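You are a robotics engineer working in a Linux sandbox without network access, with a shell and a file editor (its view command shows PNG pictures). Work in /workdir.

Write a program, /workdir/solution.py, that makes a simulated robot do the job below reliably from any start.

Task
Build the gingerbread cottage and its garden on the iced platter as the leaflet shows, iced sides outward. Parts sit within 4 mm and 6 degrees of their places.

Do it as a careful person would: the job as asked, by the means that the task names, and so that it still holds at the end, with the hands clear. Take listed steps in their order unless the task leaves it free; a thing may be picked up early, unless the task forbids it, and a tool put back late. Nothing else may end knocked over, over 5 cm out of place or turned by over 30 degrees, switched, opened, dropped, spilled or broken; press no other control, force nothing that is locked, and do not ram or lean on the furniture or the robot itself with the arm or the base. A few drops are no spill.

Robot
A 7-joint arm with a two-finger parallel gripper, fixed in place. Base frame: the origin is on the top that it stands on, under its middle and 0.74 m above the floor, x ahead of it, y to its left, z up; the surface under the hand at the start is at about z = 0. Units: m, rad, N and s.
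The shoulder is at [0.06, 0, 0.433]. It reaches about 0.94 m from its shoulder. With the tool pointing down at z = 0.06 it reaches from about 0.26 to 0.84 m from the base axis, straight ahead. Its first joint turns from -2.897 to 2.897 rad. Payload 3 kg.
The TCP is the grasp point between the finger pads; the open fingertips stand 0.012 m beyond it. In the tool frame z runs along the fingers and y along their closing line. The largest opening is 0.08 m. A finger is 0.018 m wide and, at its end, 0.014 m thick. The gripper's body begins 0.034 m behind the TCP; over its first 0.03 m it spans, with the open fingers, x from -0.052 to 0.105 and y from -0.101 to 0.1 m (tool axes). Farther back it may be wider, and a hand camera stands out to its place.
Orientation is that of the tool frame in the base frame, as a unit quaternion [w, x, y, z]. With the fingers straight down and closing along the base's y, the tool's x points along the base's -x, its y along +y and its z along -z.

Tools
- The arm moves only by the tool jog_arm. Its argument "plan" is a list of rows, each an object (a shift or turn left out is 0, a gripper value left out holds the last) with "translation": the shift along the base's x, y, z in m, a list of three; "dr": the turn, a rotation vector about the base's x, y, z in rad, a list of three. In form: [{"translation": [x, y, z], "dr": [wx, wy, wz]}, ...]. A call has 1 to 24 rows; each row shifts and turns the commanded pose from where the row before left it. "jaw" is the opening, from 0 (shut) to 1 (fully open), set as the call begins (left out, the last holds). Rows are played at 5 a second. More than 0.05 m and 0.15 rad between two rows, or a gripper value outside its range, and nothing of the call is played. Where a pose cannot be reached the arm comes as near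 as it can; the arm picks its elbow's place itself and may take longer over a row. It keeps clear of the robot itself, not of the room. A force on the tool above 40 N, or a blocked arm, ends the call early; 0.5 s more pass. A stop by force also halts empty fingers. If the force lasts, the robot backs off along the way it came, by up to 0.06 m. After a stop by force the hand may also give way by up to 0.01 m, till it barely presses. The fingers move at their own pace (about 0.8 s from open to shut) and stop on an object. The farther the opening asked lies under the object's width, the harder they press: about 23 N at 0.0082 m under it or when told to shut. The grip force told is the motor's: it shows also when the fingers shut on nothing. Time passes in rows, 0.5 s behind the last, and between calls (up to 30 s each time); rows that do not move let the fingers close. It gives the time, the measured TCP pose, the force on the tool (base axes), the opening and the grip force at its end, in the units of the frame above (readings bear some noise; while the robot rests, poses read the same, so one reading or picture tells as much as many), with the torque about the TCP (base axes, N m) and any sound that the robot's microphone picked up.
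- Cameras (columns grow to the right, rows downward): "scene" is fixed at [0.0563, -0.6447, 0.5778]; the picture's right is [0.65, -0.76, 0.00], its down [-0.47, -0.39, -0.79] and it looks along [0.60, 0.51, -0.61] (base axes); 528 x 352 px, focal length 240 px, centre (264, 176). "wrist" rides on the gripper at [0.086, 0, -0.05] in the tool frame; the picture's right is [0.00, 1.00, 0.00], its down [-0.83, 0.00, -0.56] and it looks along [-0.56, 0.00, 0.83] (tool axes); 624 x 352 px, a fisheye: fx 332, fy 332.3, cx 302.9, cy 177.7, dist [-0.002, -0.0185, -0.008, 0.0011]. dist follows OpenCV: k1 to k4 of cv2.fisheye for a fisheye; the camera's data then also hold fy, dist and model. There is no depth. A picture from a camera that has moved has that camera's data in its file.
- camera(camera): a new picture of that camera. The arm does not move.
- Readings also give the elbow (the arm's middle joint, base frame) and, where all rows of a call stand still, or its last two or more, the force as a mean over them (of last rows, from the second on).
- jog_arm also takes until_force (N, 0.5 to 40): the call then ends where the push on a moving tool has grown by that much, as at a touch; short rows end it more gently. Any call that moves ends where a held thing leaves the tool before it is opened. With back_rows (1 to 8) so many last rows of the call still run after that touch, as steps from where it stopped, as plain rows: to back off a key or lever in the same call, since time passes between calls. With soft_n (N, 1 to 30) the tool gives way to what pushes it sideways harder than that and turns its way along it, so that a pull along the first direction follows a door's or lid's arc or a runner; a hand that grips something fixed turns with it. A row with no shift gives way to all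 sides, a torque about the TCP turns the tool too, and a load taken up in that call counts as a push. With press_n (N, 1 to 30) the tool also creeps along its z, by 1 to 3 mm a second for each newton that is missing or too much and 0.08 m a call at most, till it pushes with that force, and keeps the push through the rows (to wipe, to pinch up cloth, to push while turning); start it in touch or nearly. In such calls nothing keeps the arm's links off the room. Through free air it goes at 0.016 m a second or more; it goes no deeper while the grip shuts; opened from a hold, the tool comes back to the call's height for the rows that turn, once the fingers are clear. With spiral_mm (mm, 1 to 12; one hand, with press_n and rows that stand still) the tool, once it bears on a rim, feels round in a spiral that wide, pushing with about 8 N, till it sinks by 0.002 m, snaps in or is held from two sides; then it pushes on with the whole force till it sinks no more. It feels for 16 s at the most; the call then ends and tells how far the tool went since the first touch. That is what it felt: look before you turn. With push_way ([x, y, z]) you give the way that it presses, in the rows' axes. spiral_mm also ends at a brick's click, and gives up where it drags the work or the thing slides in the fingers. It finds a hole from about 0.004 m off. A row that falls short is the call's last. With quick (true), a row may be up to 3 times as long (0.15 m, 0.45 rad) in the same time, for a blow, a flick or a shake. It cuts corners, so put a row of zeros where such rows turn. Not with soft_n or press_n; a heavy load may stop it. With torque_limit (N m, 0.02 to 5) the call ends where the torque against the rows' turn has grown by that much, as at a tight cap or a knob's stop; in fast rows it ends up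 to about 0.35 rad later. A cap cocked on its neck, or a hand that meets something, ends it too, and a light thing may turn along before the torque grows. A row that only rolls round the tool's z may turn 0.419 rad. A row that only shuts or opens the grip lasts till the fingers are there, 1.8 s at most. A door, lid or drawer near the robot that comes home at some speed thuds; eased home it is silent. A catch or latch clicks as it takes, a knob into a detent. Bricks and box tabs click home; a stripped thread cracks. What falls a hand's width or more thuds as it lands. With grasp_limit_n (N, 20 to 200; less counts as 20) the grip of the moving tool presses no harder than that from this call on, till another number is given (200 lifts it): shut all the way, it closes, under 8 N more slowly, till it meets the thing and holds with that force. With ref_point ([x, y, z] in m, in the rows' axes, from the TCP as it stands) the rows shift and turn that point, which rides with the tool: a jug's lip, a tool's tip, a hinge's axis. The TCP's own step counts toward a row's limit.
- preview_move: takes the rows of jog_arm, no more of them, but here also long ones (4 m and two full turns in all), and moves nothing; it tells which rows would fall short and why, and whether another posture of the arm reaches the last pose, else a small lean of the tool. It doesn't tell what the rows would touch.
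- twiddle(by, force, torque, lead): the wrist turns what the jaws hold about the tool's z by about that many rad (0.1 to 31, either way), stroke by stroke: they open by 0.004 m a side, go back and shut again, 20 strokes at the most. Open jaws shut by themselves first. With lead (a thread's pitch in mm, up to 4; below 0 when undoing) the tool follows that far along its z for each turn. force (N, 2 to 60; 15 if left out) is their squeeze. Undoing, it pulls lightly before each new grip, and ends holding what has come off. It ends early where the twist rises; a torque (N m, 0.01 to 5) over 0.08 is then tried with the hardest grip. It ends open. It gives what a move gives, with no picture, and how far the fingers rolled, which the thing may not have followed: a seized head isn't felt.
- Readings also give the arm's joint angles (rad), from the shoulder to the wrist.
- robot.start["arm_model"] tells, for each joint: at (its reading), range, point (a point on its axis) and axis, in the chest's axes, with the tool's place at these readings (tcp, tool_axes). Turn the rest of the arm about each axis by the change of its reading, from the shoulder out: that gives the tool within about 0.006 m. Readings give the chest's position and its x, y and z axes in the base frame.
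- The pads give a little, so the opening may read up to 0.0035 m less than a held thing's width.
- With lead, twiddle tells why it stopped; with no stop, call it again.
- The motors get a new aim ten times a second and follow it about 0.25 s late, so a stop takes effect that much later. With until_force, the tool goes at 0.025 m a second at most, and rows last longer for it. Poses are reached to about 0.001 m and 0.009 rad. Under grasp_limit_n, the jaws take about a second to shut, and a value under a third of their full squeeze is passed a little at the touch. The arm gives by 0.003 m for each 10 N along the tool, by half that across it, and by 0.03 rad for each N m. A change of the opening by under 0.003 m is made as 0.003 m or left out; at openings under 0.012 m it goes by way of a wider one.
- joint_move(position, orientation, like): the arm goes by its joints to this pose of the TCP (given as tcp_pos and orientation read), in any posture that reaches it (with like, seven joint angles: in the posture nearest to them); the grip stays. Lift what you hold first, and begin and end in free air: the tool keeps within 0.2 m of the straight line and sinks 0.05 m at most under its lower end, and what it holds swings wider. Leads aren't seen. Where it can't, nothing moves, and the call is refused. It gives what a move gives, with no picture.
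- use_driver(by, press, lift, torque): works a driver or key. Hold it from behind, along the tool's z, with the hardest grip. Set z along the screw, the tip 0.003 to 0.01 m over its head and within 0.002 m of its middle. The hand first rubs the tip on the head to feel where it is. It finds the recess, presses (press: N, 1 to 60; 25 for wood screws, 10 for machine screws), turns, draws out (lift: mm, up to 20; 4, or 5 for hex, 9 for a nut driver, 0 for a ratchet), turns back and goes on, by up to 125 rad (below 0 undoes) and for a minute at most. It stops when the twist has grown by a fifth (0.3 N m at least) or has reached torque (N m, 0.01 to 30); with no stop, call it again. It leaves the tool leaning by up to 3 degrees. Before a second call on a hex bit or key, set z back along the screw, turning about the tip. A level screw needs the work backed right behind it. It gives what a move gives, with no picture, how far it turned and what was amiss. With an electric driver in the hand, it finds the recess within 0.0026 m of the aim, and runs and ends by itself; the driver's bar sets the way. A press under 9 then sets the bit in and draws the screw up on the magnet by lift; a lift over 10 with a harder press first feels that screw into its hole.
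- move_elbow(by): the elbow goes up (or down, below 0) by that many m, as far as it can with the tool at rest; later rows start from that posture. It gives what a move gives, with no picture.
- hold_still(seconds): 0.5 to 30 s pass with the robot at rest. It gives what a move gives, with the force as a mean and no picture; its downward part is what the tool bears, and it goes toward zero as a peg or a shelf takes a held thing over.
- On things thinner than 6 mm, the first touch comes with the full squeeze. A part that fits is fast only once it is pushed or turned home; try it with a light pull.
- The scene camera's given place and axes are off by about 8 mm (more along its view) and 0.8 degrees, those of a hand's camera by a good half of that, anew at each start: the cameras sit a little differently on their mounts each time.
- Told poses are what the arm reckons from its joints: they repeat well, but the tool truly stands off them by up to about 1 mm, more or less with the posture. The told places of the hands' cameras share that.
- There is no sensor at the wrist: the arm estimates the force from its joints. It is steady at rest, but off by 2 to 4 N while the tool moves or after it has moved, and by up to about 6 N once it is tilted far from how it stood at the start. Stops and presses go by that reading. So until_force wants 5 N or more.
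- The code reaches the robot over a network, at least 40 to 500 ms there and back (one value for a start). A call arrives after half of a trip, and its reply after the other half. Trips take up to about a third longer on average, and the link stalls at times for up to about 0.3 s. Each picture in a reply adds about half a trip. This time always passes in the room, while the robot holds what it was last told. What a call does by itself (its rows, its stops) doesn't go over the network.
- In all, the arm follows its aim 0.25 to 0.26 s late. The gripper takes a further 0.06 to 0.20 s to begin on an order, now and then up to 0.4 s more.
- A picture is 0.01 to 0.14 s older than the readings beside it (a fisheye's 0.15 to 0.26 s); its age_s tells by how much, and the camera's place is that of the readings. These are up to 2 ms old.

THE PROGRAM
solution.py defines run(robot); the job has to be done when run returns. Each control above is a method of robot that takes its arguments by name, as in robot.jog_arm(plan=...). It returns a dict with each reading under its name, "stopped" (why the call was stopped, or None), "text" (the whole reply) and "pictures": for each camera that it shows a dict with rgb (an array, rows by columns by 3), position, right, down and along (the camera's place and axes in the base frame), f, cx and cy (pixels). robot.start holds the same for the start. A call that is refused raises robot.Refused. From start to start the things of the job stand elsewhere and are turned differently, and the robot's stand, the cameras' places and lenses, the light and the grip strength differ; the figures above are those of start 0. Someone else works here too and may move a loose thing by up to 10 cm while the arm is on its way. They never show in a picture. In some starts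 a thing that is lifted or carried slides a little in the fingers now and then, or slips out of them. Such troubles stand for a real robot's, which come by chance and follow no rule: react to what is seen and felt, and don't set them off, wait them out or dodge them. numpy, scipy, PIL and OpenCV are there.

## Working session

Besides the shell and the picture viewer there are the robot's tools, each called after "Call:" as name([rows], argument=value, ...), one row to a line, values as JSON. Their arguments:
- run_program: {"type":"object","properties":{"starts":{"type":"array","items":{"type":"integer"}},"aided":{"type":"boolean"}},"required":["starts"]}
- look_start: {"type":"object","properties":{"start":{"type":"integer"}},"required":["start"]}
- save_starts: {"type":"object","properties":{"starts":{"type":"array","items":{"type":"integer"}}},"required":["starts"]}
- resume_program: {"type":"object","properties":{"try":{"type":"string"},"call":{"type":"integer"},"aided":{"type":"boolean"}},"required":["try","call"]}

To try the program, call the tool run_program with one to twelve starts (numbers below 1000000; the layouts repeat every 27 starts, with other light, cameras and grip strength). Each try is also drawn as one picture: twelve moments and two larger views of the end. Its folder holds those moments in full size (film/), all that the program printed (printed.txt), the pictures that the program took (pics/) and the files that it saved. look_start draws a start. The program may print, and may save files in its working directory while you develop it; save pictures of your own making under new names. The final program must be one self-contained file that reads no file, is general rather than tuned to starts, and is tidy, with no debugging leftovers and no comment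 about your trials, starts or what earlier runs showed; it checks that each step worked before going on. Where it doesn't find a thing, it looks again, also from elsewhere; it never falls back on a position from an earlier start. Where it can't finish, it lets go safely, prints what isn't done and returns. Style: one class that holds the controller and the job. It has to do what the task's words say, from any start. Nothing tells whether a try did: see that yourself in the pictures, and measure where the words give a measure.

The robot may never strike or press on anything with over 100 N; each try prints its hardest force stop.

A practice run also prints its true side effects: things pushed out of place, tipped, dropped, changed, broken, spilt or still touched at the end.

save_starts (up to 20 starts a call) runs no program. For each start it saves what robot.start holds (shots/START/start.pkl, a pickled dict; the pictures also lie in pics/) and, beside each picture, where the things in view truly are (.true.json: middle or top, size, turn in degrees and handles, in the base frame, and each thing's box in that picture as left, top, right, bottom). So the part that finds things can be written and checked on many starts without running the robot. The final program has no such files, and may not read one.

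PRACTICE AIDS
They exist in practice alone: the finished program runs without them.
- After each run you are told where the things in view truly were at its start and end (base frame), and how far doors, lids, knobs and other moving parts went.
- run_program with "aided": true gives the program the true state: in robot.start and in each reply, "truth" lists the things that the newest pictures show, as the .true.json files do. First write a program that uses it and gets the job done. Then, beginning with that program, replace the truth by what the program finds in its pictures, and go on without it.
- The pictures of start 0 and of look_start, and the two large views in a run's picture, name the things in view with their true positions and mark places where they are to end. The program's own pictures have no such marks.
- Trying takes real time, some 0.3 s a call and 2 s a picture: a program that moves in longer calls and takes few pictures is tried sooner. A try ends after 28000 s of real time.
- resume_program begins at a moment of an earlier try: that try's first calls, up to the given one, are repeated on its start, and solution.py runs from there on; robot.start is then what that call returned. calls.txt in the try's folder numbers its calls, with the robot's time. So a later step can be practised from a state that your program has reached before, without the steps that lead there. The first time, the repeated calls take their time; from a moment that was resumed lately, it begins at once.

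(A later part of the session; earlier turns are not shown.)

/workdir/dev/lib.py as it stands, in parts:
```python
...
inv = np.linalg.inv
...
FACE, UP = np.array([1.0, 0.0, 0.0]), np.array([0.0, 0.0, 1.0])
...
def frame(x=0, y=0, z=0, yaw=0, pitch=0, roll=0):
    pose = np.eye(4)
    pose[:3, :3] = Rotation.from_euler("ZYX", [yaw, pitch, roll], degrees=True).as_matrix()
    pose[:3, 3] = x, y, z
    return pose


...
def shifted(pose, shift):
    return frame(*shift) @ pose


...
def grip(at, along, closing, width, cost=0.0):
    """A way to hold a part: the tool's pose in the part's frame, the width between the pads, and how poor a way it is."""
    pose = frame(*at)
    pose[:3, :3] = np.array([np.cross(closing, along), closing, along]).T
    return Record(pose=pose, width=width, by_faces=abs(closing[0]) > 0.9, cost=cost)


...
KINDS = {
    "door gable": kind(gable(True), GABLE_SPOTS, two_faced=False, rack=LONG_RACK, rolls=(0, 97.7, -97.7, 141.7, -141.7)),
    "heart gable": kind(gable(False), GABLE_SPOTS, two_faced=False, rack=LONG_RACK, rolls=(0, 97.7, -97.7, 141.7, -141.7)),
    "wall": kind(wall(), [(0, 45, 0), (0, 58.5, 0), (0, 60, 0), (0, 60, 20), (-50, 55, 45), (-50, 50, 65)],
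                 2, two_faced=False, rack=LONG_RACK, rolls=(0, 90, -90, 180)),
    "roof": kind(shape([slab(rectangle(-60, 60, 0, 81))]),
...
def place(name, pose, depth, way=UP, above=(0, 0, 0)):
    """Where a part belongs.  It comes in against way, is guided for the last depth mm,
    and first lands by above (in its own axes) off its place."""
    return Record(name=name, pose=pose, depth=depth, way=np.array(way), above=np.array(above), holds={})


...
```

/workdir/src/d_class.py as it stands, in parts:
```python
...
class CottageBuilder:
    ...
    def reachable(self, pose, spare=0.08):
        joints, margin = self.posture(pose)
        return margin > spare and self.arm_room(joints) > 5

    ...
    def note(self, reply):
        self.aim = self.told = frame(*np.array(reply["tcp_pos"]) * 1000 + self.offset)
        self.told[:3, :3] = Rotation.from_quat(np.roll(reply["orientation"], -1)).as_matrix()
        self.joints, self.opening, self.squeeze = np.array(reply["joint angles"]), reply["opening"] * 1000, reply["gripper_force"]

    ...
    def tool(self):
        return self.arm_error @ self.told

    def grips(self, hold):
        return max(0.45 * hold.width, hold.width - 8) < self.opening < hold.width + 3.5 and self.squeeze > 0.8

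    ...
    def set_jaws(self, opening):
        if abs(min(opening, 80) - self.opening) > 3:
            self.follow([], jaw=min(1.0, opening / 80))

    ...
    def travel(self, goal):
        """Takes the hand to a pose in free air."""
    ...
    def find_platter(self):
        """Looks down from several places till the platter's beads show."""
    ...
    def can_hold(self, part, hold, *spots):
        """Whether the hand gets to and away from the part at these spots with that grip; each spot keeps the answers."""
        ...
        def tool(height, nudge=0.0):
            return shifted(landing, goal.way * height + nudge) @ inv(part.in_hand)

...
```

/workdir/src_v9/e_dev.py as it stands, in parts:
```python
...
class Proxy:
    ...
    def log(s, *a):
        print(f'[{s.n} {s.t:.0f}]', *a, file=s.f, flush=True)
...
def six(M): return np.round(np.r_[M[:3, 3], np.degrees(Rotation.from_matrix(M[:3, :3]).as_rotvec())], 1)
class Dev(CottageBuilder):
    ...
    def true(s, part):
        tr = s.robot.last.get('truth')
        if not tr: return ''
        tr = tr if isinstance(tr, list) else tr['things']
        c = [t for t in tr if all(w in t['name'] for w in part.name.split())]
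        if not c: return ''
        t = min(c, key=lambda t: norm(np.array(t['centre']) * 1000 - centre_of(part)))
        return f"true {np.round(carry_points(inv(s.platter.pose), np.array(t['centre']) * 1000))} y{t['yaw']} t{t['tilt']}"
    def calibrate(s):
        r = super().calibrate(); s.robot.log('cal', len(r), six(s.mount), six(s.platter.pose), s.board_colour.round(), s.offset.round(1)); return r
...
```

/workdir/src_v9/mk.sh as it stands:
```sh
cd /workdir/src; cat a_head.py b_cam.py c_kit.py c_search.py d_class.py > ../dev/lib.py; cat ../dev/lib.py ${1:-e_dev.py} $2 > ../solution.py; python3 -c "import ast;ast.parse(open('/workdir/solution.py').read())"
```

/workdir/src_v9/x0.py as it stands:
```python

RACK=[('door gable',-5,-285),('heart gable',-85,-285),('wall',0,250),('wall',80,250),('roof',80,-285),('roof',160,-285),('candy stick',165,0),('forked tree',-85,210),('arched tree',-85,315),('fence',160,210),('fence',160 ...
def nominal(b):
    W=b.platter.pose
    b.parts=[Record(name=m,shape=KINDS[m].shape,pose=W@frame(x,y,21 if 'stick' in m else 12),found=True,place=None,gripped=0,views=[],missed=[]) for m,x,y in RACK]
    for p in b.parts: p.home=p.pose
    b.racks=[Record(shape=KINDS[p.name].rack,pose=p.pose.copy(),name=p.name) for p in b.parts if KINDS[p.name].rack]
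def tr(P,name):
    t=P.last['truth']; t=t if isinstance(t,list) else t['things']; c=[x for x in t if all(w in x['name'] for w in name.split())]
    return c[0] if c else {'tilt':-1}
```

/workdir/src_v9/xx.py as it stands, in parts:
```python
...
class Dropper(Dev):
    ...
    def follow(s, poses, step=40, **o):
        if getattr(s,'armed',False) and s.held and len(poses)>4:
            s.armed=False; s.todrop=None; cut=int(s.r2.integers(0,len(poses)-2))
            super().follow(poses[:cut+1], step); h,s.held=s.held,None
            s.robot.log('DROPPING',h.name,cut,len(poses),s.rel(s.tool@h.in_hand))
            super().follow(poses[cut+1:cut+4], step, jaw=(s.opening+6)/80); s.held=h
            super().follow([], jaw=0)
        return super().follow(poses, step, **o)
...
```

```bash
cd /workdir; cat src/x9.py; cat src/x7.py
```

```text
def run(robot):
    np.set_printoptions(suppress=True, linewidth=200); P = Proxy(robot); b = Dev(P)
    b.find_platter(); b.calibrate(); nominal(b); rng=np.random.default_rng(int(abs(b.mount[0,3])*1e4)); t0=time.time()
    for k in ('yellow lollipop','pink lollipop'): KINDS[k].grips=KINDS[k].grips[:2]
    fails=0; k=11; n=0; W=b.platter.pose; spot=0
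    def T():
        t=tr(P,part.name); return t['tilt']
    while time.time()-t0<1300 and fails<5 and P.n<1250:
        part=b.parts[k]
        try:
            if not part.found:
                t=tr(P,part.name); h=G@frame(z=8); z=unit(np.array(t['centre'])*1000-h[:3,3])
                if t['tilt']>25 or z[2]<.9: break
                x=unit(np.cross(h[:3,1],z)); h[:3,:3]=np.array([x,np.cross(z,x),z]).T; part.pose=h@frame(z=-8); part.found=True
            target=LEAFLET[11+spot]; G=W@target.pose
            goals=[place(part.name,G@frame(yaw=y),14) for y in (0,180)]
            hold,goal=b.plan(part,goals); b.measure(part,hold); lean=b.rel(part.pose)[3:5]; b.pick(part,hold); o0=b.opening; n+=1
            press=.6; cage=float(rng.choice([1.5,2.8])); th=float(rng.choice([1.,2.5])); pre=float(rng.choice([.3,.8])); H=float(rng.choice([2.6,3.6])); s=rng.choice([-1,1])
            tool=lambda h: shifted(goal.pose,UP*h)@inv(part.in_hand)
            rest=lambda h,x=0: shifted(goal.pose@frame(x)@frame(s*pre,0,RIM,pitch=s*th)@frame(z=-RIM),UP*h)@inv(part.in_hand)
            b.travel(tool(25)); i=P.n+1; b.register([b.look()]); b.follow([tool(17)],5); b.follow([tool(2)],2,until_force=10)
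            b.follow([rest(1.5)],1); b.follow([rest(-press)],1); e=six(inv(rest(0)@part.in_hand)@b.tool@part.in_hand); r=[T()]
            b.held=None; b.follow([],jaw=(o0+cage)/80); b.follow([]); r.append(T()); gp=b.opening-o0-.6
            d=H+gp/2-(pre+43*np.radians(th)); b.follow([rest(0,s*d)],.4); r.append(T())
            b.follow([],jaw=26/80); part.pose=b.tool@part.in_hand; b.follow([b.tool@frame(z=-35)],8); r.append(T())
            try: b.measure(part,hold)
            finally:
                m=np.degrees(np.arccos(part.pose[2,2])).round(1); ax=np.degrees(goal.pose[:3,:2].T@part.pose[:3,2])*[s,1]
                P.log('TRIAL',th,pre,H,round(gp,1),'|',round(e[0]*s,1),*e[1:3],'|',round(o0,1),'|',*r,'|',*ax.round().astype(int),'F' if n==1 else '')
            part.views=[]
        except (Stuck,Dropped) as e:
            P.log('TROUBLE',repr(e)); fails+=1
            if b.held: break

def run(robot):
    np.set_printoptions(suppress=True, linewidth=200); P = Proxy(robot); b = Dev(P); out=[]
    b.find_platter(); b.calibrate(); nominal(b); rng=np.random.default_rng(int(abs(b.mount[0,3])*1e4)); t0=time.time()
    part,target=b.parts[11],LEAFLET[11]; G=b.platter.pose@target.pose
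    def T():
        t=tr(P,part.name); return (t['tilt'],)+tuple(carry_points(inv(G),np.array(t['centre'])*1000)[:2].round().astype(int).tolist()) if t['tilt']>=0 else (-1,0,0)
    fails=0
    while time.time()-t0<900 and fails<4:
        try:
            if not b.held:
                if not part.found:
                    t=tr(P,part.name); h=G@frame(z=7); z=unit(np.array(t['centre'])*1000-h[:3,3])
                    if t['tilt']>25 or z[2]<.9: break
                    x=unit(np.cross(h[:3,1],z)); h[:3,:3]=np.array([x,np.cross(z,x),z]).T; part.pose=h@frame(z=-7); part.found=True
                KINDS[part.name].grips=KINDS[part.name].grips[:2]
                hold,goal=b.plan(part,b.goals(part,target)); b.measure(part,hold); b.pick(part,hold)
                tool=lambda h,y=0: shifted(goal.pose@frame(x=y),UP*h)@inv(part.in_hand)
                b.travel(tool(25)); b.register([b.look()]); b.follow([tool(17)],5); b.follow([tool(2)],2,until_force=10)
            mode=float(rng.choice([1.,0,-1.])); op=float(rng.choice([8.3,9,10])); sweep=float(rng.choice([0,1,1.5]))
            b.follow([tool(mode)],1); i=P.n; b.look(); r=[T()]; rel=b.rel(b.tool@part.in_hand)[:3]-target.pose[:3,3]; o0=b.opening
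            b.held=None; b.follow([],jaw=op/80); b.follow([]); o1=b.opening; r.append(T()); b.look()
            if sweep:
                b.follow([tool(mode,sweep)],.5); b.follow([tool(mode,-sweep)],.5); b.follow([tool(mode)],.5)
            r.append(T()); b.look()
            b.follow([],jaw=26/80); b.follow([]); r.append(T()); b.look()
            P.log('TRIAL',i,mode,op,sweep,rel.round(1),round(o0,1),round(o1,1),*r)
            if r[-1][0]>=0 and abs(r[-1][2])<=1 and r[-1][0]<3:
                b.follow([tool(0)],1); b.follow([],jaw=0,grasp_limit_n=20); b.held=part; b.follow([tool(3)],1)
            else:
                part.pose=b.tool@part.in_hand; b.follow([b.tool@frame(z=-35)],8); b.inspect(part)
        except (Stuck,Dropped) as e:
            P.log('TROUBLE',repr(e)); fails+=1
```

```bash
cd /workdir; cp -r src src_v10; cat > src/x13.py <<'E'

def run(robot):
    np.set_printoptions(suppress=True, linewidth=200); P = Proxy(robot); b = Dev(P)
    b.find_platter(); b.calibrate(); nominal(b); rng=np.random.default_rng(int(abs(b.mount[0,3])*1e4))
    def close(ask,lim,pre=20):
        b.follow([],jaw=pre/80); b.follow([],jaw=ask/80,grasp_limit_n=lim); o=(b.opening,b.squeeze); b.follow([])
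        return f"{ask}:{b.opening:.1f}/{b.squeeze:.0f}"+('' if abs(o[0]-b.opening)<.25 and abs(o[1]-b.squeeze)<3 else f'({o[0]:.1f}/{o[1]:.0f})')
    P.log('AIR',' '.join(close(a,l) for a,l in ((7.6,20),(7.3,20),(7,20),(7.6,200),(7.3,200),(7,200))))
    for i,lim in ((2,200),(3,20)):
        part=b.parts[i]; hold=KINDS[part.name].grips[0]; tool=part.pose@hold.pose
        b.set_jaws(26); b.travel(tool@frame(z=-45)); b.follow([tool],5,until_force=10)
        P.log('WALL',lim,' '.join(close(a,lim) for a in (8.2,7.9,7.9,7.6,7.6,7.3,7.3,7.0,7.0,6.7)))
        b.follow([],jaw=20/80); b.follow([tool@frame(z=-45)],8)
    for i in (11,12):
        part=b.parts[i]; hold=KINDS[part.name].grips[0]; tool=part.pose@hold.pose; goal=rng.uniform(3.9,5.4); out=[]
        b.set_jaws(26); b.travel(tool@frame(z=-45)); b.follow([tool],5,until_force=10)
        for n in range(7):
            out.append(close(0,20,25)[2:])
            if b.opening<goal: break
        P.log('LOLLI',part.name[:4],' '.join(out))
        b.follow([],jaw=20/80); b.follow([tool@frame(z=-45)],8)
E
cat src/x0.py src/x13.py > src/xx.py; sh src/mk.sh e_dev.py xx.py
```

```text
(no output)
```

Call:
run_program(starts=[302,311,319,321,300,308], aided=true)

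```text
start 302: the program ran to its end; ended at 207 s after 127 calls; force stops 0; side effects: gc flower1 broken; picture: runs/043_start302/film.png
truly, at the start (base frame, m): gingerbread door gable middle [0.293, -0.294, 0.071], turned 45.0 degrees; gingerbread heart gable middle [0.237, -0.237, 0.071], turned 45.0 degrees; gingerbread wall middle [0.675, 0.081, 0.045], turned 45.0 degrees; gingerbread wall middle [0.732, 0.025, 0.045], turned 45.0 degrees; gingerbread roof middle [0.353, -0.354, 0.053], turned 45.0 degrees; gingerbread roof middle [0.41, -0.41, 0.053], turned 45.0 degrees; striped candy stick middle [0.615, -0.212, 0.027], turned 134.0 degrees; forked gingerbread tree middle [0.587, 0.113, 0.056], turned 45.0 degrees; arched gingerbread tree middle [0.661, 0.187, 0.056], turned 45.0 degrees; gingerbread fence middle [0.76, -0.06, 0.031], turned 45.0 degrees; gingerbread fence middle [0.834, 0.014, 0.031], turned 45.0 degrees; yellow flower lollipop middle [0.753, 0.159, 0.046], turned 45.0 degrees; iced platter middle [0.498, -0.096, 0.025], turned 45.0 degrees; green pastry board middle [0.527, -0.124, 0.014], turned 45.0 degrees; gingerbread cottage leaflet middle [0.349, 0.106, 0.133], turned 47.0 degrees
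truly, at the end (base frame, m): gingerbread door gable middle [0.293, -0.294, 0.071], turned 45.0 degrees; gingerbread heart gable middle [0.237, -0.237, 0.071], turned 45.0 degrees; gingerbread wall middle [0.675, 0.081, 0.045], turned 45.0 degrees; gingerbread wall middle [0.732, 0.024, 0.045], turned 45.0 degrees; gingerbread roof middle [0.353, -0.354, 0.053], turned 45.0 degrees; gingerbread roof middle [0.41, -0.41, 0.053], turned 45.0 degrees; striped candy stick middle [0.615, -0.212, 0.027], turned 135.0 degrees; forked gingerbread tree middle [0.587, 0.113, 0.056], turned 45.0 degrees; arched gingerbread tree middle [0.661, 0.187, 0.056], turned 45.0 degrees; gingerbread fence middle [0.76, -0.06, 0.031], turned 45.0 degrees; gingerbread fence middle [0.834, 0.014, 0.031], turned 45.0 degrees; yellow flower lollipop middle [0.748, 0.162, 0.045], turned 48.0 degrees; pink flower lollipop middle [0.813, 0.1, 0.046], turned 45.0 degrees; green pastry board middle [0.527, -0.124, 0.014], turned 45.0 degrees; iced platter middle [0.498, -0.096, 0.025], turned 45.0 degrees

start 311: the program crashed; ended at 288 s after 138 calls; force stops 0; side effects: none; picture: runs/043_start311/film.png
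truly, at the start (base frame, m): gingerbread door gable middle [0.515, -0.05, 0.071], turned 90.0 degrees; gingerbread heart gable middle [0.435, -0.05, 0.071], turned 90.0 degrees; gingerbread wall middle [0.52, 0.485, 0.045], turned 90.0 degrees; gingerbread wall middle [0.6, 0.485, 0.045], turned 90.0 degrees; gingerbread roof middle [0.6, -0.05, 0.053], turned 90.0 degrees; gingerbread roof middle [0.68, -0.05, 0.053], turned 90.0 degrees; striped candy stick middle [0.685, 0.235, 0.027], turned 179.0 degrees; forked gingerbread tree middle [0.435, 0.445, 0.056], turned 90.0 degrees; arched gingerbread tree middle [0.435, 0.55, 0.056], turned 90.0 degrees; gingerbread fence middle [0.68, 0.445, 0.031], turned 90.0 degrees; gingerbread fence middle [0.68, 0.55, 0.031], turned 90.0 degrees; yellow flower lollipop middle [0.52, 0.595, 0.046], turned 90.0 degrees; pink flower lollipop middle [0.6, 0.595, 0.046], turned 90.0 degrees; iced platter middle [0.52, 0.235, 0.025], turned 90.0 degrees; green pastry board middle [0.56, 0.235, 0.014], turned 90.0 degrees; gingerbread cottage leaflet middle [0.248, 0.228, 0.133], turned 93.0 degrees
truly, at the end (base frame, m): gingerbread door gable middle [0.515, -0.05, 0.071], turned 90.0 degrees; gingerbread heart gable middle [0.435, -0.05, 0.071], turned 90.0 degrees; gingerbread wall middle [0.52, 0.485, 0.045], turned 90.0 degrees; gingerbread wall middle [0.599, 0.485, 0.045], turned 90.0 degrees; gingerbread roof middle [0.6, -0.05, 0.053], turned 90.0 degrees; gingerbread roof middle [0.68, -0.05, 0.053], turned 90.0 degrees; striped candy stick middle [0.685, 0.235, 0.027], turned 179.0 degrees; forked gingerbread tree middle [0.435, 0.445, 0.056], turned 90.0 degrees; arched gingerbread tree middle [0.435, 0.55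, 0.056], turned 90.0 degrees; gingerbread fence middle [0.68, 0.445, 0.031], turned 90.0 degrees; gingerbread fence middle [0.68, 0.55, 0.031], turned 90.0 degrees; yellow flower lollipop middle [0.52, 0.591, 0.046], turned 90.0 degrees; pink flower lollipop middle [0.6, 0.595, 0.046], turned 90.0 degrees; green pastry board middle [0.56, 0.235, 0.014], turned 90.0 degrees; iced platter middle [0.52, 0.235, 0.025], turned 90.0 degrees
Traceback (most recent call last):
  File "solution.py", line 1608, in run
    b.set_jaws(26); b.travel(tool@frame(z=-45)); b.follow([tool],5,until_force=10)
                    ~~~~~~~~^^^^^^^^^^^^^^^^^^^
  File "solution.py", line 935, in travel
    raise Stuck("the hand did not get to where it should")
<run_path>.Stuck: the hand did not get to where it should

start 319: the program ran to its end; ended at 235 s after 145 calls; force stops 0; side effects: gc flower0 broken; gc flower1 broken; picture: runs/043_start319/film.png
truly, at the start (base frame, m): gingerbread door gable middle [0.465, -0.05, 0.071], turned 90.0 degrees; gingerbread heart gable middle [0.385, -0.05, 0.071], turned 90.0 degrees; gingerbread wall middle [0.47, 0.485, 0.045], turned 90.0 degrees; gingerbread wall middle [0.55, 0.485, 0.045], turned 90.0 degrees; gingerbread roof middle [0.55, -0.05, 0.053], turned 90.0 degrees; gingerbread roof middle [0.63, -0.05, 0.053], turned 90.0 degrees; striped candy stick middle [0.635, 0.235, 0.027], turned 179.0 degrees; forked gingerbread tree middle [0.385, 0.445, 0.056], turned 90.0 degrees; arched gingerbread tree middle [0.385, 0.55, 0.056], turned 90.0 degrees; gingerbread fence middle [0.63, 0.445, 0.031], turned 90.0 degrees; gingerbread fence middle [0.63, 0.55, 0.031], turned 90.0 degrees; yellow flower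 lollipop middle [0.47, 0.595, 0.046], turned 90.0 degrees; pink flower lollipop middle [0.55, 0.595, 0.046], turned 90.0 degrees; iced platter middle [0.47, 0.235, 0.025], turned 90.0 degrees; green pastry board middle [0.51, 0.235, 0.014], turned 90.0 degrees; gingerbread cottage leaflet middle [0.222, 0.248, 0.133], turned 91.0 degrees
truly, at the end (base frame, m): gingerbread door gable middle [0.465, -0.05, 0.071], turned 90.0 degrees; gingerbread heart gable middle [0.385, -0.05, 0.071], turned 90.0 degrees; gingerbread wall middle [0.469, 0.485, 0.045], turned 90.0 degrees; gingerbread wall middle [0.549, 0.485, 0.045], turned 90.0 degrees; gingerbread roof middle [0.55, -0.05, 0.053], turned 90.0 degrees; gingerbread roof middle [0.63, -0.05, 0.053], turned 90.0 degrees; striped candy stick middle [0.635, 0.235, 0.027], turned 180.0 degrees; forked gingerbread tree middle [0.385, 0.445, 0.056], turned 90.0 degrees; arched gingerbread tree middle [0.385, 0.55, 0.056], turned 90.0 degrees; gingerbread fence middle [0.63, 0.445, 0.031], turned 90.0 degrees; gingerbread fence middle [0.63, 0.55, 0.031], turned 90.0 degrees; yellow flower lollipop middle [0.471, 0.591, 0.046], turned 89.0 degrees; pink flower lollipop middle [0.55, 0.591, 0.046], turned 89.0 degrees; green pastry board middle [0.51, 0.235, 0.014], turned 90.0 degrees; iced platter middle [0.47, 0.235, 0.025], turned 90.0 degrees

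start 321: the program crashed; ended at 290 s after 145 calls; force stops 0; side effects: none; picture: runs/043_start321/film.png
truly, at the start (base frame, m): gingerbread door gable middle [0.515, -0.05, 0.071], turned 90.0 degrees; gingerbread heart gable middle [0.435, -0.05, 0.071], turned 90.0 degrees; gingerbread wall middle [0.52, 0.485, 0.045], turned 90.0 degrees; gingerbread wall middle [0.6, 0.485, 0.045], turned 90.0 degrees; gingerbread roof middle [0.6, -0.05, 0.053], turned 90.0 degrees; gingerbread roof middle [0.68, -0.05, 0.053], turned 90.0 degrees; striped candy stick middle [0.685, 0.235, 0.027], turned 179.0 degrees; forked gingerbread tree middle [0.435, 0.445, 0.056], turned 90.0 degrees; arched gingerbread tree middle [0.435, 0.55, 0.056], turned 90.0 degrees; gingerbread fence middle [0.68, 0.445, 0.031], turned 90.0 degrees; gingerbread fence middle [0.68, 0.55, 0.031], turned 90.0 degrees; yellow flower lollipop middle [0.52, 0.595, 0.046], turned 90.0 degrees; gingerbread cottage leaflet middle [0.25, 0.239, 0.133], turned 94.0 degrees; yellow t-shirt middle [0.042, 0.395, 0.032], its own corners (two of the hem, then the upper outer ends) [[0.103, 0.398, 0.002], [0.049, 0.392, 0.001], [0.008, 0.496, 0.001], [0.092, 0.317, 0.001]], the middle of its top edge [-0.041, 0.404, 0.003], 19% lying open; iced platter middle [0.52, 0.235, 0.025], turned 90.0 degrees; green pastry board middle [0.56, 0.235, 0.014], turned 90.0 degrees
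truly, at the end (base frame, m): gingerbread door gable middle [0.515, -0.05, 0.071], turned 90.0 degrees; gingerbread heart gable middle [0.435, -0.05, 0.071], turned 90.0 degrees; gingerbread wall middle [0.521, 0.486, 0.045], turned 90.0 degrees; gingerbread wall middle [0.602, 0.486, 0.045], turned 90.0 degrees; gingerbread roof middle [0.6, -0.05, 0.053], turned 90.0 degrees; gingerbread roof middle [0.68, -0.05, 0.053], turned 90.0 degrees; striped candy stick middle [0.685, 0.235, 0.027], turned 0.0 degrees; forked gingerbread tree middle [0.435, 0.445, 0.056], turned 90.0 degrees; arched gingerbread tree middle [0.435, 0.55, 0.056], turned 90.0 degrees; gingerbread fence middle [0.68, 0.445, 0.031], turned 90.0 degrees; gingerbread fence middle [0.68, 0.55, 0.031], turned 90.0 degrees; yellow flower lollipop middle [0.522, 0.595, 0.046], turned 90.0 degrees; pink flower lollipop middle [0.6, 0.595, 0.046], turned 90.0 degrees; green pastry board middle [0.56, 0.235, 0.014], turned 90.0 degrees; iced platter middle [0.52, 0.235, 0.025], turned 90.0 degrees
Traceback (most recent call last):
  File "solution.py", line 1608, in run
    b.set_jaws(26); b.travel(tool@frame(z=-45)); b.follow([tool],5,until_force=10)
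                    ~~~~~~~~^^^^^^^^^^^^^^^^^^^
  File "solution.py", line 935, in travel
    raise Stuck("the hand did not get to where it should")
<run_path>.Stuck: the hand did not get to where it should

start 300: the program ran to its end; ended at 305 s after 172 calls; force stops 0; side effects: none; picture: runs/043_start300/film.png
truly, at the start (base frame, m): gingerbread door gable middle [0.515, -0.1, 0.071], turned 90.0 degrees; gingerbread heart gable middle [0.435, -0.1, 0.071], turned 90.0 degrees; gingerbread wall middle [0.52, 0.435, 0.045], turned 90.0 degrees; gingerbread wall middle [0.6, 0.435, 0.045], turned 90.0 degrees; gingerbread roof middle [0.6, -0.1, 0.053], turned 90.0 degrees; gingerbread roof middle [0.68, -0.1, 0.053], turned 90.0 degrees; striped candy stick middle [0.685, 0.185, 0.027], turned 179.0 degrees; forked gingerbread tree middle [0.435, 0.395, 0.056], turned 90.0 degrees; arched gingerbread tree middle [0.435, 0.5, 0.056], turned 90.0 degrees; gingerbread fence middle [0.68, 0.395, 0.031], turned 90.0 degrees; gingerbread fence middle [0.68, 0.5, 0.031], turned 90.0 degrees; yellow flower lollipop middle [0.52, 0.545, 0.046], turned 90.0 degrees; pink flower lollipop middle [0.6, 0.545, 0.046], turned 90.0 degrees; gingerbread cottage leaflet middle [0.277, 0.251, 0.133], turned 90.0 degrees; yellow t-shirt middle [0.042, 0.345, 0.032], its own corners (two of the hem, then the upper outer ends) [[0.103, 0.348, 0.002], [0.049, 0.342, 0.001], [0.008, 0.446, 0.001], [0.092, 0.267, 0.001]], the middle of its top edge [-0.041, 0.354, 0.003], 19% lying open; folded green t-shirt middle [0.055, 0.67, 0.031], turned -89.0 degrees
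truly, at the end (base frame, m): gingerbread door gable middle [0.515, -0.1, 0.071], turned 90.0 degrees; gingerbread heart gable middle [0.435, -0.1, 0.071], turned 90.0 degrees; gingerbread wall middle [0.52, 0.435, 0.045], turned 90.0 degrees; gingerbread wall middle [0.601, 0.436, 0.045], turned 90.0 degrees; gingerbread roof middle [0.6, -0.1, 0.053], turned 90.0 degrees; gingerbread roof middle [0.68, -0.1, 0.053], turned 90.0 degrees; striped candy stick middle [0.685, 0.185, 0.027], turned 180.0 degrees; forked gingerbread tree middle [0.435, 0.395, 0.056], turned 90.0 degrees; arched gingerbread tree middle [0.435, 0.5, 0.056], turned 90.0 degrees; gingerbread fence middle [0.68, 0.395, 0.031], turned 90.0 degrees; gingerbread fence middle [0.68, 0.5, 0.031], turned 90.0 degrees; yellow flower lollipop middle [0.523, 0.546, 0.046], turned 90.0 degrees; pink flower lollipop middle [0.599, 0.549, 0.046], turned 89.0 degrees; green pastry board middle [0.56, 0.185, 0.014], turned 90.0 degrees; iced platter middle [0.52, 0.185, 0.025], turned 90.0 degrees; gingerbread cottage leaflet middle [0.277, 0.251, 0.133], turned 90.0 degrees

start 308: the program ran to its end; ended at 288 s after 158 calls; force stops 0; side effects: gc flower0 broken; gc flower1 broken; picture: runs/043_start308/film.png
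truly, at the start (base frame, m): gingerbread door gable middle [0.515, -0.1, 0.071], turned 90.0 degrees; gingerbread heart gable middle [0.435, -0.1, 0.071], turned 90.0 degrees; gingerbread wall middle [0.52, 0.435, 0.045], turned 90.0 degrees; gingerbread wall middle [0.6, 0.435, 0.045], turned 90.0 degrees; gingerbread roof middle [0.6, -0.1, 0.053], turned 90.0 degrees; gingerbread roof middle [0.68, -0.1, 0.053], turned 90.0 degrees; striped candy stick middle [0.685, 0.185, 0.027], turned 179.0 degrees; forked gingerbread tree middle [0.435, 0.395, 0.056], turned 90.0 degrees; arched gingerbread tree middle [0.435, 0.5, 0.056], turned 90.0 degrees; gingerbread fence middle [0.68, 0.395, 0.031], turned 90.0 degrees; gingerbread fence middle [0.68, 0.5, 0.031], turned 90.0 degrees; yellow flower lollipop middle [0.52, 0.545, 0.046], turned 90.0 degrees; pink flower lollipop middle [0.6, 0.545, 0.046], turned 90.0 degrees; iced platter middle [0.52, 0.185, 0.025], turned 90.0 degrees; green pastry board middle [0.56, 0.185, 0.014], turned 90.0 degrees; gingerbread cottage leaflet middle [0.244, 0.232, 0.133], turned 92.0 degrees
truly, at the end (base frame, m): gingerbread door gable middle [0.515, -0.1, 0.071], turned 90.0 degrees; gingerbread heart gable middle [0.435, -0.1, 0.071], turned 90.0 degrees; gingerbread wall middle [0.52, 0.435, 0.045], turned 90.0 degrees; gingerbread wall middle [0.6, 0.435, 0.045], turned 90.0 degrees; gingerbread roof middle [0.6, -0.1, 0.053], turned 90.0 degrees; gingerbread roof middle [0.68, -0.1, 0.053], turned 90.0 degrees; striped candy stick middle [0.685, 0.185, 0.027], turned 180.0 degrees; forked gingerbread tree middle [0.435, 0.395, 0.056], turned 90.0 degrees; arched gingerbread tree middle [0.435, 0.5, 0.056], turned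 90.0 degrees; gingerbread fence middle [0.68, 0.395, 0.031], turned 90.0 degrees; gingerbread fence middle [0.68, 0.5, 0.031], turned 90.0 degrees; yellow flower lollipop middle [0.52, 0.549, 0.046], turned 89.0 degrees; pink flower lollipop middle [0.6, 0.549, 0.046], turned 91.0 degrees; green pastry board middle [0.56, 0.185, 0.014], turned 90.0 degrees; iced platter middle [0.52, 0.185, 0.025], turned 90.0 degrees
```

```bash
cd /workdir; for d in runs/043*; do echo == $d; cut -c1-330 $d/log.txt | grep -v " cal "; done
```

```text
== runs/043_start300
[40 61] AIR 7.6:7.0/0 7.3:8.1/0 7:8.3/0 7.6:6.8/0 7.3:7.3/0 7:6.8/0
[71 108] STOP jog_arm stopped in row 3: the held thing left the tool; the commanded pose is now the measured one [-0.5, 0.7, 0.5] []
[75 114] WALL 200 8.2:7.8/2 7.9:8.1/0 7.9:8.1/0 7.6:8.1/0 7.6:8.1/0 7.3:8.1/0 7.3:8.1/0 7.0:7.8/5 7.0:7.3/4(10.9/0) 6.7:7.3/2
[113 190] WALL 20 8.2:8.8/0 7.9:8.1/1 7.9:8.1/0 7.6:7.8/2 7.6:8.1/0 7.3:7.8/3 7.3:8.3/0(14.3/0) 7.0:7.5/5 7.0:8.6/0 6.7:7.3/26
[144 259] LOLLI yell 6.8/20 6.2/24 5.7/20 5.7/19 5.7/23 5.5/20 5.2/20
[170 301] LOLLI pink 7.0/20 7.0/22 6.5/28 6.0/31 6.0/21 6.0/19 6.0/19
== runs/043_start302
[39 65] AIR 7.6:7.7/0 7.3:7.6/0 7:7.9/0 7.6:7.7/0 7.3:7.6/0 7:7.0/0
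[74 117] WALL 200 8.2:8.3/0 7.9:8.5/0 7.9:8.8/0 7.6:7.9/1 7.6:7.9/0 7.3:8.1/0 7.3:8.1/0 7.0:7.2/4 7.0:7.2/4 6.7:7.2/4
[109 172] WALL 20 8.2:8.5/0 7.9:8.6/0 7.9:7.9/2 7.6:8.5/0 7.6:7.9/3 7.3:7.9/0(11.2/0) 7.3:7.6/2 7.0:7.4/6 7.0:7.6/5 6.7:7.7/0
[117 188] LOLLI yell 5.0/20
[125 204] LOLLI pink 4.3/20
== runs/043_start308
[39 60] AIR 7.6:6.7/0 7.3:7.4/0 7:8.6/0 7.6:7.5/0 7.3:7.0/0 7:7.8/0
[74 112] WALL 200 8.2:8.0/1 7.9:8.0/0 7.9:8.0/0 7.6:8.0/0 7.6:8.0/0 7.3:8.2/0 7.3:8.2/0 7.0:7.7/7 7.0:6.7/0 6.7:7.7/0
[114 195] WALL 20 8.2:9.3/0(10.7/0) 7.9:8.6/0 7.9:7.8/2 7.6:7.8/1 7.6:8.0/1 7.3:8.6/0 7.3:7.4/0 7.0:8.6/0 7.0:8.2/0 6.7:8.3/0
[133 244] LOLLI yell 6.1/18 5.1/17 4.5/17
[156 285] LOLLI pink 5.8/17 5.0/16 4.5/17 4.2/18 4.0/18 3.8/19
== runs/043_start311
[39 71] AIR 7.6:7.0/0 7.3:7.8/0 7:7.4/0 7.6:6.9/0 7.3:7.6/0 7:7.1/0
[74 133] WALL 200 8.2:8.4/0 7.9:8.8/0 7.9:7.8/1 7.6:8.0/0 7.6:8.0/0 7.3:8.0/0 7.3:8.0/0 7.0:7.7/6 7.0:7.0/2 6.7:6.9/3
[115 226] WALL 20 8.2:9.9/0 7.9:8.0/1 7.9:8.0/0 7.6:8.0/1 7.6:7.8/3 7.3:7.8/2 7.3:7.4/0(6.9/24) 7.0:7.1/0 7.0:7.6/0 6.7:7.1/1(8.5/0)
[133 276] LOLLI yell 5.5/23 4.6/20
== runs/043_start319
[39 60] AIR 7.6:7.6/0 7.3:7.0/0 7:6.4/0 7.6:6.7/0 7.3:7.6/0 7:7.3/0
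[74 116] WALL 200 8.2:8.4/0 7.9:9.0/0 7.9:7.8/1 7.6:8.1/0 7.6:8.1/0 7.3:7.3/1(12.0/0) 7.3:7.3/2 7.0:7.3/3 7.0:7.3/3 6.7:7.3/2
[102 161] STOP jog_arm stopped in row 3: the held thing left the tool; the commanded pose is now the measured one [-0.6, 1.0, 1.2] []
[109 173] WALL 20 8.2:8.7/0 7.9:8.4/0 7.9:8.1/0(10.1/0) 7.6:8.1/0 7.6:8.1/0 7.3:8.1/0 7.3:8.4/0(13.2/0) 7.0:7.6/0(9.5/0) 7.0:7.8/0(9.0/0) 6.7:7.6/0(6.7/31)
[126 203] LOLLI yell 6.7/18 5.3/19 4.8/19 4.5/20
[143 232] LOLLI pink 5.6/20 4.5/18 4.5/22 3.9/19
== runs/043_start321
[40 66] AIR 7.6:7.5/0 7.3:6.9/0 7:7.8/0 7.6:7.7/0 7.3:7.4/0 7:6.8/0
[75 124] WALL 200 8.2:8.3/2 7.9:8.3/0 7.9:8.6/0 7.6:7.7/2 7.6:7.9/1 7.3:7.6/0(6.8/23) 7.3:7.4/1 7.0:7.3/1 7.0:7.2/2 6.7:7.2/3
[116 213] WALL 20 8.2:7.9/0 7.9:7.9/0 7.9:8.0/1 7.6:8.0/0 7.6:8.0/0 7.3:7.3/1 7.3:8.6/0 7.0:6.8/2 7.0:7.5/0 6.7:6.8/2
[134 260] LOLLI yell 5.8/18 5.0/21
```

```bash
cd /workdir; cat > src/x13.py <<'E'

def run(robot):
    np.set_printoptions(suppress=True, linewidth=200); P = Proxy(robot); b = Dev(P)
    b.find_platter(); b.calibrate(); nominal(b); rng=np.random.default_rng(int(abs(b.mount[0,3])*1e4))
    def ask(a):
        b.follow([],jaw=a/80,grasp_limit_n=20); n=0
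        for n in range(5):
            o=(b.opening,b.squeeze); b.follow([])
            if abs(o[0]-b.opening)<.25 and abs(o[1]-b.squeeze)<2: break
        return f"{b.opening:.1f}/{b.squeeze:.0f}"+'*'*n
    for i in (11,12):
        part=b.parts[i]; here=place(part.name,part.pose,0); hold=next(h for h in KINDS[part.name].grips if b.can_hold(part,h,here)); tool=part.pose@hold.pose; out=[]
        b.set_jaws(26); b.travel(tool@frame(z=-45)); b.follow([tool],5,until_force=10); a=6.9
        for n in range(5 if i==11 else 8):
            b.follow([],jaw=18/80)
            if i==11: out.append(ask(7.6)+'>'+ask(0))
            else:
                while a>4.5:
                    out.append(f'{a:.1f}:'+ask(a))
                    if b.squeeze>3: out.append('|'); break
                    a-=.25; b.follow([],jaw=18/80)
        P.log('LOLLI',part.name[:4],' '.join(out))
        b.follow([],jaw=20/80); b.follow([tool@frame(z=-45)],8)
E
cat src/x0.py src/x13.py > src/xx.py; sh src/mk.sh e_dev.py xx.py
```

```text
(no output)
```

Call:
run_program(starts=[302,319,308,304], aided=true)

```text
start 302: the program ran to its end; ended at 169 s after 102 calls; force stops 0; side effects: gc flower0 broken; gc flower1 broken; picture: runs/044_start302/film.png
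truly, at the start (base frame, m): gingerbread door gable middle [0.293, -0.294, 0.071], turned 45.0 degrees; gingerbread heart gable middle [0.237, -0.237, 0.071], turned 45.0 degrees; gingerbread wall middle [0.675, 0.081, 0.045], turned 45.0 degrees; gingerbread wall middle [0.732, 0.025, 0.045], turned 45.0 degrees; gingerbread roof middle [0.353, -0.354, 0.053], turned 45.0 degrees; gingerbread roof middle [0.41, -0.41, 0.053], turned 45.0 degrees; striped candy stick middle [0.615, -0.212, 0.027], turned 134.0 degrees; forked gingerbread tree middle [0.587, 0.113, 0.056], turned 45.0 degrees; arched gingerbread tree middle [0.661, 0.187, 0.056], turned 45.0 degrees; gingerbread fence middle [0.76, -0.06, 0.031], turned 45.0 degrees; gingerbread fence middle [0.834, 0.014, 0.031], turned 45.0 degrees; yellow flower lollipop middle [0.753, 0.159, 0.046], turned 45.0 degrees; iced platter middle [0.498, -0.096, 0.025], turned 45.0 degrees; green pastry board middle [0.527, -0.124, 0.014], turned 45.0 degrees; gingerbread cottage leaflet middle [0.349, 0.106, 0.133], turned 47.0 degrees
truly, at the end (base frame, m): gingerbread door gable middle [0.294, -0.293, 0.071], turned 45.0 degrees; gingerbread heart gable middle [0.237, -0.237, 0.071], turned 45.0 degrees; gingerbread wall middle [0.675, 0.081, 0.045], turned 45.0 degrees; gingerbread wall middle [0.732, 0.025, 0.045], turned 45.0 degrees; gingerbread roof middle [0.354, -0.353, 0.053], turned 45.0 degrees; gingerbread roof middle [0.41, -0.41, 0.053], turned 45.0 degrees; striped candy stick middle [0.615, -0.212, 0.027], turned -45.0 degrees; forked gingerbread tree middle [0.587, 0.113, 0.056], turned 45.0 degrees; arched gingerbread tree middle [0.661, 0.187, 0.056], turned 45.0 degrees; gingerbread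 fence middle [0.76, -0.06, 0.031], turned 45.0 degrees; gingerbread fence middle [0.835, 0.014, 0.031], turned 45.0 degrees; yellow flower lollipop middle [0.756, 0.162, 0.046], turned 45.0 degrees; pink flower lollipop middle [0.807, 0.1, 0.046], turned 45.0 degrees; green pastry board middle [0.527, -0.124, 0.014], turned 45.0 degrees; iced platter middle [0.499, -0.095, 0.025], turned 45.0 degrees

start 319: the program ran to its end; ended at 153 s after 101 calls; force stops 0; side effects: gc flower1 broken; picture: runs/044_start319/film.png
truly, at the start (base frame, m): gingerbread door gable middle [0.465, -0.05, 0.071], turned 90.0 degrees; gingerbread heart gable middle [0.385, -0.05, 0.071], turned 90.0 degrees; gingerbread wall middle [0.47, 0.485, 0.045], turned 90.0 degrees; gingerbread wall middle [0.55, 0.485, 0.045], turned 90.0 degrees; gingerbread roof middle [0.55, -0.05, 0.053], turned 90.0 degrees; gingerbread roof middle [0.63, -0.05, 0.053], turned 90.0 degrees; striped candy stick middle [0.635, 0.235, 0.027], turned 179.0 degrees; forked gingerbread tree middle [0.385, 0.445, 0.056], turned 90.0 degrees; arched gingerbread tree middle [0.385, 0.55, 0.056], turned 90.0 degrees; gingerbread fence middle [0.63, 0.445, 0.031], turned 90.0 degrees; gingerbread fence middle [0.63, 0.55, 0.031], turned 90.0 degrees; yellow flower lollipop middle [0.47, 0.595, 0.046], turned 90.0 degrees; pink flower lollipop middle [0.55, 0.595, 0.046], turned 90.0 degrees; iced platter middle [0.47, 0.235, 0.025], turned 90.0 degrees; green pastry board middle [0.51, 0.235, 0.014], turned 90.0 degrees; gingerbread cottage leaflet middle [0.222, 0.248, 0.133], turned 91.0 degrees
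truly, at the end (base frame, m): gingerbread door gable middle [0.465, -0.05, 0.071], turned 90.0 degrees; gingerbread heart gable middle [0.385, -0.05, 0.071], turned 90.0 degrees; gingerbread wall middle [0.47, 0.485, 0.045], turned 90.0 degrees; gingerbread wall middle [0.55, 0.485, 0.045], turned 90.0 degrees; gingerbread roof middle [0.55, -0.05, 0.053], turned 90.0 degrees; gingerbread roof middle [0.63, -0.05, 0.053], turned 90.0 degrees; striped candy stick middle [0.635, 0.235, 0.027], turned -180.0 degrees; forked gingerbread tree middle [0.385, 0.445, 0.056], turned 90.0 degrees; arched gingerbread tree middle [0.385, 0.55, 0.056], turned 90.0 degrees; gingerbread fence middle [0.63, 0.445, 0.031], turned 90.0 degrees; gingerbread fence middle [0.63, 0.55, 0.031], turned 90.0 degrees; yellow flower lollipop middle [0.47, 0.599, 0.046], turned 90.0 degrees; pink flower lollipop middle [0.552, 0.598, 0.046], turned 91.0 degrees; green pastry board middle [0.51, 0.235, 0.014], turned 90.0 degrees; iced platter middle [0.47, 0.235, 0.025], turned 90.0 degrees

start 308: the program ran to its end; ended at 178 s after 107 calls; force stops 0; side effects: gc flower1 broken; picture: runs/044_start308/film.png
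truly, at the start (base frame, m): gingerbread door gable middle [0.515, -0.1, 0.071], turned 90.0 degrees; gingerbread heart gable middle [0.435, -0.1, 0.071], turned 90.0 degrees; gingerbread wall middle [0.52, 0.435, 0.045], turned 90.0 degrees; gingerbread wall middle [0.6, 0.435, 0.045], turned 90.0 degrees; gingerbread roof middle [0.6, -0.1, 0.053], turned 90.0 degrees; gingerbread roof middle [0.68, -0.1, 0.053], turned 90.0 degrees; striped candy stick middle [0.685, 0.185, 0.027], turned 179.0 degrees; forked gingerbread tree middle [0.435, 0.395, 0.056], turned 90.0 degrees; arched gingerbread tree middle [0.435, 0.5, 0.056], turned 90.0 degrees; gingerbread fence middle [0.68, 0.395, 0.031], turned 90.0 degrees; gingerbread fence middle [0.68, 0.5, 0.031], turned 90.0 degrees; yellow flower lollipop middle [0.52, 0.545, 0.046], turned 90.0 degrees; pink flower lollipop middle [0.6, 0.545, 0.046], turned 90.0 degrees; iced platter middle [0.52, 0.185, 0.025], turned 90.0 degrees; green pastry board middle [0.56, 0.185, 0.014], turned 90.0 degrees; gingerbread cottage leaflet middle [0.244, 0.232, 0.133], turned 92.0 degrees
truly, at the end (base frame, m): gingerbread door gable middle [0.515, -0.1, 0.071], turned 90.0 degrees; gingerbread heart gable middle [0.435, -0.1, 0.071], turned 90.0 degrees; gingerbread wall middle [0.52, 0.435, 0.045], turned 90.0 degrees; gingerbread wall middle [0.6, 0.435, 0.045], turned 90.0 degrees; gingerbread roof middle [0.6, -0.1, 0.053], turned 90.0 degrees; gingerbread roof middle [0.68, -0.1, 0.053], turned 90.0 degrees; striped candy stick middle [0.685, 0.185, 0.027], turned -180.0 degrees; forked gingerbread tree middle [0.435, 0.395, 0.056], turned 90.0 degrees; arched gingerbread tree middle [0.435, 0.5, 0.056],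 turned 90.0 degrees; gingerbread fence middle [0.68, 0.395, 0.031], turned 90.0 degrees; gingerbread fence middle [0.68, 0.5, 0.031], turned 90.0 degrees; yellow flower lollipop middle [0.52, 0.542, 0.046], turned 90.0 degrees; pink flower lollipop middle [0.6, 0.541, 0.046], turned 90.0 degrees; green pastry board middle [0.56, 0.185, 0.014], turned 90.0 degrees; iced platter middle [0.52, 0.185, 0.025], turned 90.0 degrees

start 304: the program ran to its end; ended at 206 s after 103 calls; force stops 0; side effects: none; picture: runs/044_start304/film.png
truly, at the start (base frame, m): gingerbread door gable middle [0.415, 0.05, 0.071], turned 90.0 degrees; gingerbread heart gable middle [0.335, 0.05, 0.071], turned 90.0 degrees; gingerbread wall middle [0.42, 0.585, 0.045], turned 90.0 degrees; gingerbread wall middle [0.5, 0.585, 0.045], turned 90.0 degrees; gingerbread roof middle [0.5, 0.05, 0.053], turned 90.0 degrees; gingerbread roof middle [0.58, 0.05, 0.053], turned 90.0 degrees; striped candy stick middle [0.585, 0.335, 0.027], turned 179.0 degrees; forked gingerbread tree middle [0.335, 0.545, 0.056], turned 90.0 degrees; arched gingerbread tree middle [0.335, 0.65, 0.056], turned 90.0 degrees; gingerbread fence middle [0.58, 0.545, 0.031], turned 90.0 degrees; gingerbread fence middle [0.58, 0.65, 0.031], turned 90.0 degrees; yellow flower lollipop middle [0.42, 0.695, 0.046], turned 90.0 degrees; pink flower lollipop middle [0.5, 0.695, 0.046], turned 90.0 degrees; gingerbread cottage leaflet middle [0.145, 0.401, 0.133], turned 87.0 degrees; iced platter middle [0.42, 0.335, 0.025], turned 90.0 degrees; green pastry board middle [0.46, 0.335, 0.014], turned 90.0 degrees
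truly, at the end (base frame, m): gingerbread door gable middle [0.415, 0.05, 0.071], turned 90.0 degrees; gingerbread heart gable middle [0.335, 0.05, 0.071], turned 90.0 degrees; gingerbread wall middle [0.42, 0.585, 0.045], turned 90.0 degrees; gingerbread wall middle [0.5, 0.585, 0.045], turned 90.0 degrees; gingerbread roof middle [0.5, 0.05, 0.053], turned 90.0 degrees; gingerbread roof middle [0.58, 0.05, 0.053], turned 90.0 degrees; striped candy stick middle [0.585, 0.335, 0.027], turned 180.0 degrees; forked gingerbread tree middle [0.335, 0.545, 0.056], turned 90.0 degrees; arched gingerbread tree middle [0.335, 0.65, 0.056], turned 90.0 degrees; gingerbread fence middle [0.58, 0.545, 0.031], turned 90.0 degrees; gingerbread fence middle [0.58, 0.65, 0.031], turned 90.0 degrees; yellow flower lollipop middle [0.42, 0.692, 0.046], turned 90.0 degrees; pink flower lollipop middle [0.5, 0.699, 0.046], turned 90.0 degrees; green pastry board middle [0.46, 0.335, 0.014], turned 90.0 degrees; iced platter middle [0.42, 0.335, 0.025], turned 90.0 degrees; gingerbread cottage leaflet middle [0.145, 0.401, 0.133], turned 87.0 degrees
```

```bash
cd /workdir; for d in runs/044*; do echo == $d; cut -c1-400 $d/log.txt | grep -v " cal "; done
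```

```text
== runs/044_start302
[50 85] LOLLI yell 7.7/2>5.6/20 9.0/0>4.3/20 8.3/0>3.8/21 7.6/0>3.8/20 7.4/0>3.8/22
[100 166] LOLLI pink 6.9:7.6/0 6.7:7.6/0 6.4:5.8/0 6.2:7.4/0* 5.9:7.4/0 5.7:7.4/0 5.4:5.8/3 5.2:5.6/3* | 5.2:3.6/32* | 5.2:5.2/0 4.9:4.1/0 4.7:4.7/0
== runs/044_start304
[51 101] LOLLI yell 7.9/2>7.0/21 7.8/0>7.0/22 7.8/0>7.0/22 8.0/0>7.0/21 7.6/0>7.0/23
[101 202] LOLLI pink 6.9:7.4/0 6.7:7.0/0 6.4:7.0/1 6.2:6.6/2 5.9:6.6/3 | 5.9:6.5/4 | 5.9:7.1/0 5.7:6.6/3 5.4:6.5/4 | 5.4:6.5/4 | 5.4:6.5/4 | 5.4:5.6/29 | 5.4:6.2/2 5.2:6.1/4 | 5.2:6.0/6 |
== runs/044_start308
[50 79] LOLLI yell 9.1/0>6.7/20 9.1/0>6.6/19 9.3/0>6.6/18 9.1/0>6.6/19 9.1/0>6.6/19
[105 175] LOLLI pink 6.9:7.7/4 | 6.9:5.9/26* | 6.9:6.6/0* 6.7:6.7/0 6.4:6.2/3* 6.2:6.4/2 5.9:7.4/0 5.7:5.0/35 | 5.7:6.2/0* 5.4:5.6/0 5.2:5.8/0 4.9:5.4/0 4.7:5.1/0
== runs/044_start319
[50 77] LOLLI yell 9.2/0>5.3/18 9.2/0>4.8/19 7.3/0>4.8/20 7.3/0>4.8/20 7.3/0>4.8/20
[99 150] LOLLI pink 6.9:5.9/22 | 6.9:7.6/0 6.7:7.3/0 6.4:6.4/0 6.2:6.2/1 5.9:7.0/0 5.7:4.5/31* | 5.7:6.2/0* 5.4:5.6/0 5.2:4.8/1 4.9:5.9/0 4.7:4.8/1
```

```bash
cd /workdir; cat > src/x13.py <<'E'

def run(robot):
    np.set_printoptions(suppress=True, linewidth=200); P = Proxy(robot); b = Dev(P)
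    b.find_platter(); b.calibrate(); nominal(b); rng=np.random.default_rng(int(abs(b.mount[0,3])*1e4))
    part=b.parts[12]; tool=part.pose@grip((0,0,57),-UP,(0,1,0),26).pose
    if not b.reachable(tool): tool=tool@frame(yaw=180)
    b.set_jaws(44); b.travel(tool@frame(z=-45)); b.follow([tool],5,until_force=10); out=[]
    for n in range(4):
        b.follow([],jaw=0,grasp_limit_n=20); out.append(f"{b.opening:.1f}/{b.squeeze:.0f}"); b.follow([],jaw=44/80)
    P.log('RIM',*out); b.follow([tool@frame(z=-45)],8)
    part=b.parts[11]; here=place(part.name,part.pose,0); hold=next(h for h in KINDS[part.name].grips if b.can_hold(part,h,here)); tool=part.pose@hold.pose
    b.set_jaws(20); b.travel(tool@frame(z=-45)); b.follow([tool],5,until_force=10)
    for by,lead in ((-.1,-1),(.1,-1),(-.5,-1)):
        try:
            r=P.twiddle(by=by,force=5,lead=lead); b.note(r)
            P.log('TW',by,lead,r['text'][:420].replace('\n',' '),'|',b.opening,b.squeeze,six(inv(tool)@b.tool),b.true(part))
            b.follow([]); P.log(b.opening,b.squeeze)
        except P.Refused: pass
        if b.squeeze>2: break
    if b.squeeze>2:
        b.follow([shifted(b.tool,25*UP)],3); P.log('UP',b.opening,b.squeeze,b.true(part)); b.follow([tool],3)
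    b.follow([],jaw=20/80); b.follow([tool@frame(z=-45)],8)
E
cat src/x0.py src/x13.py > src/xx.py; sh src/mk.sh e_dev.py xx.py
```

```text
(no output)
```

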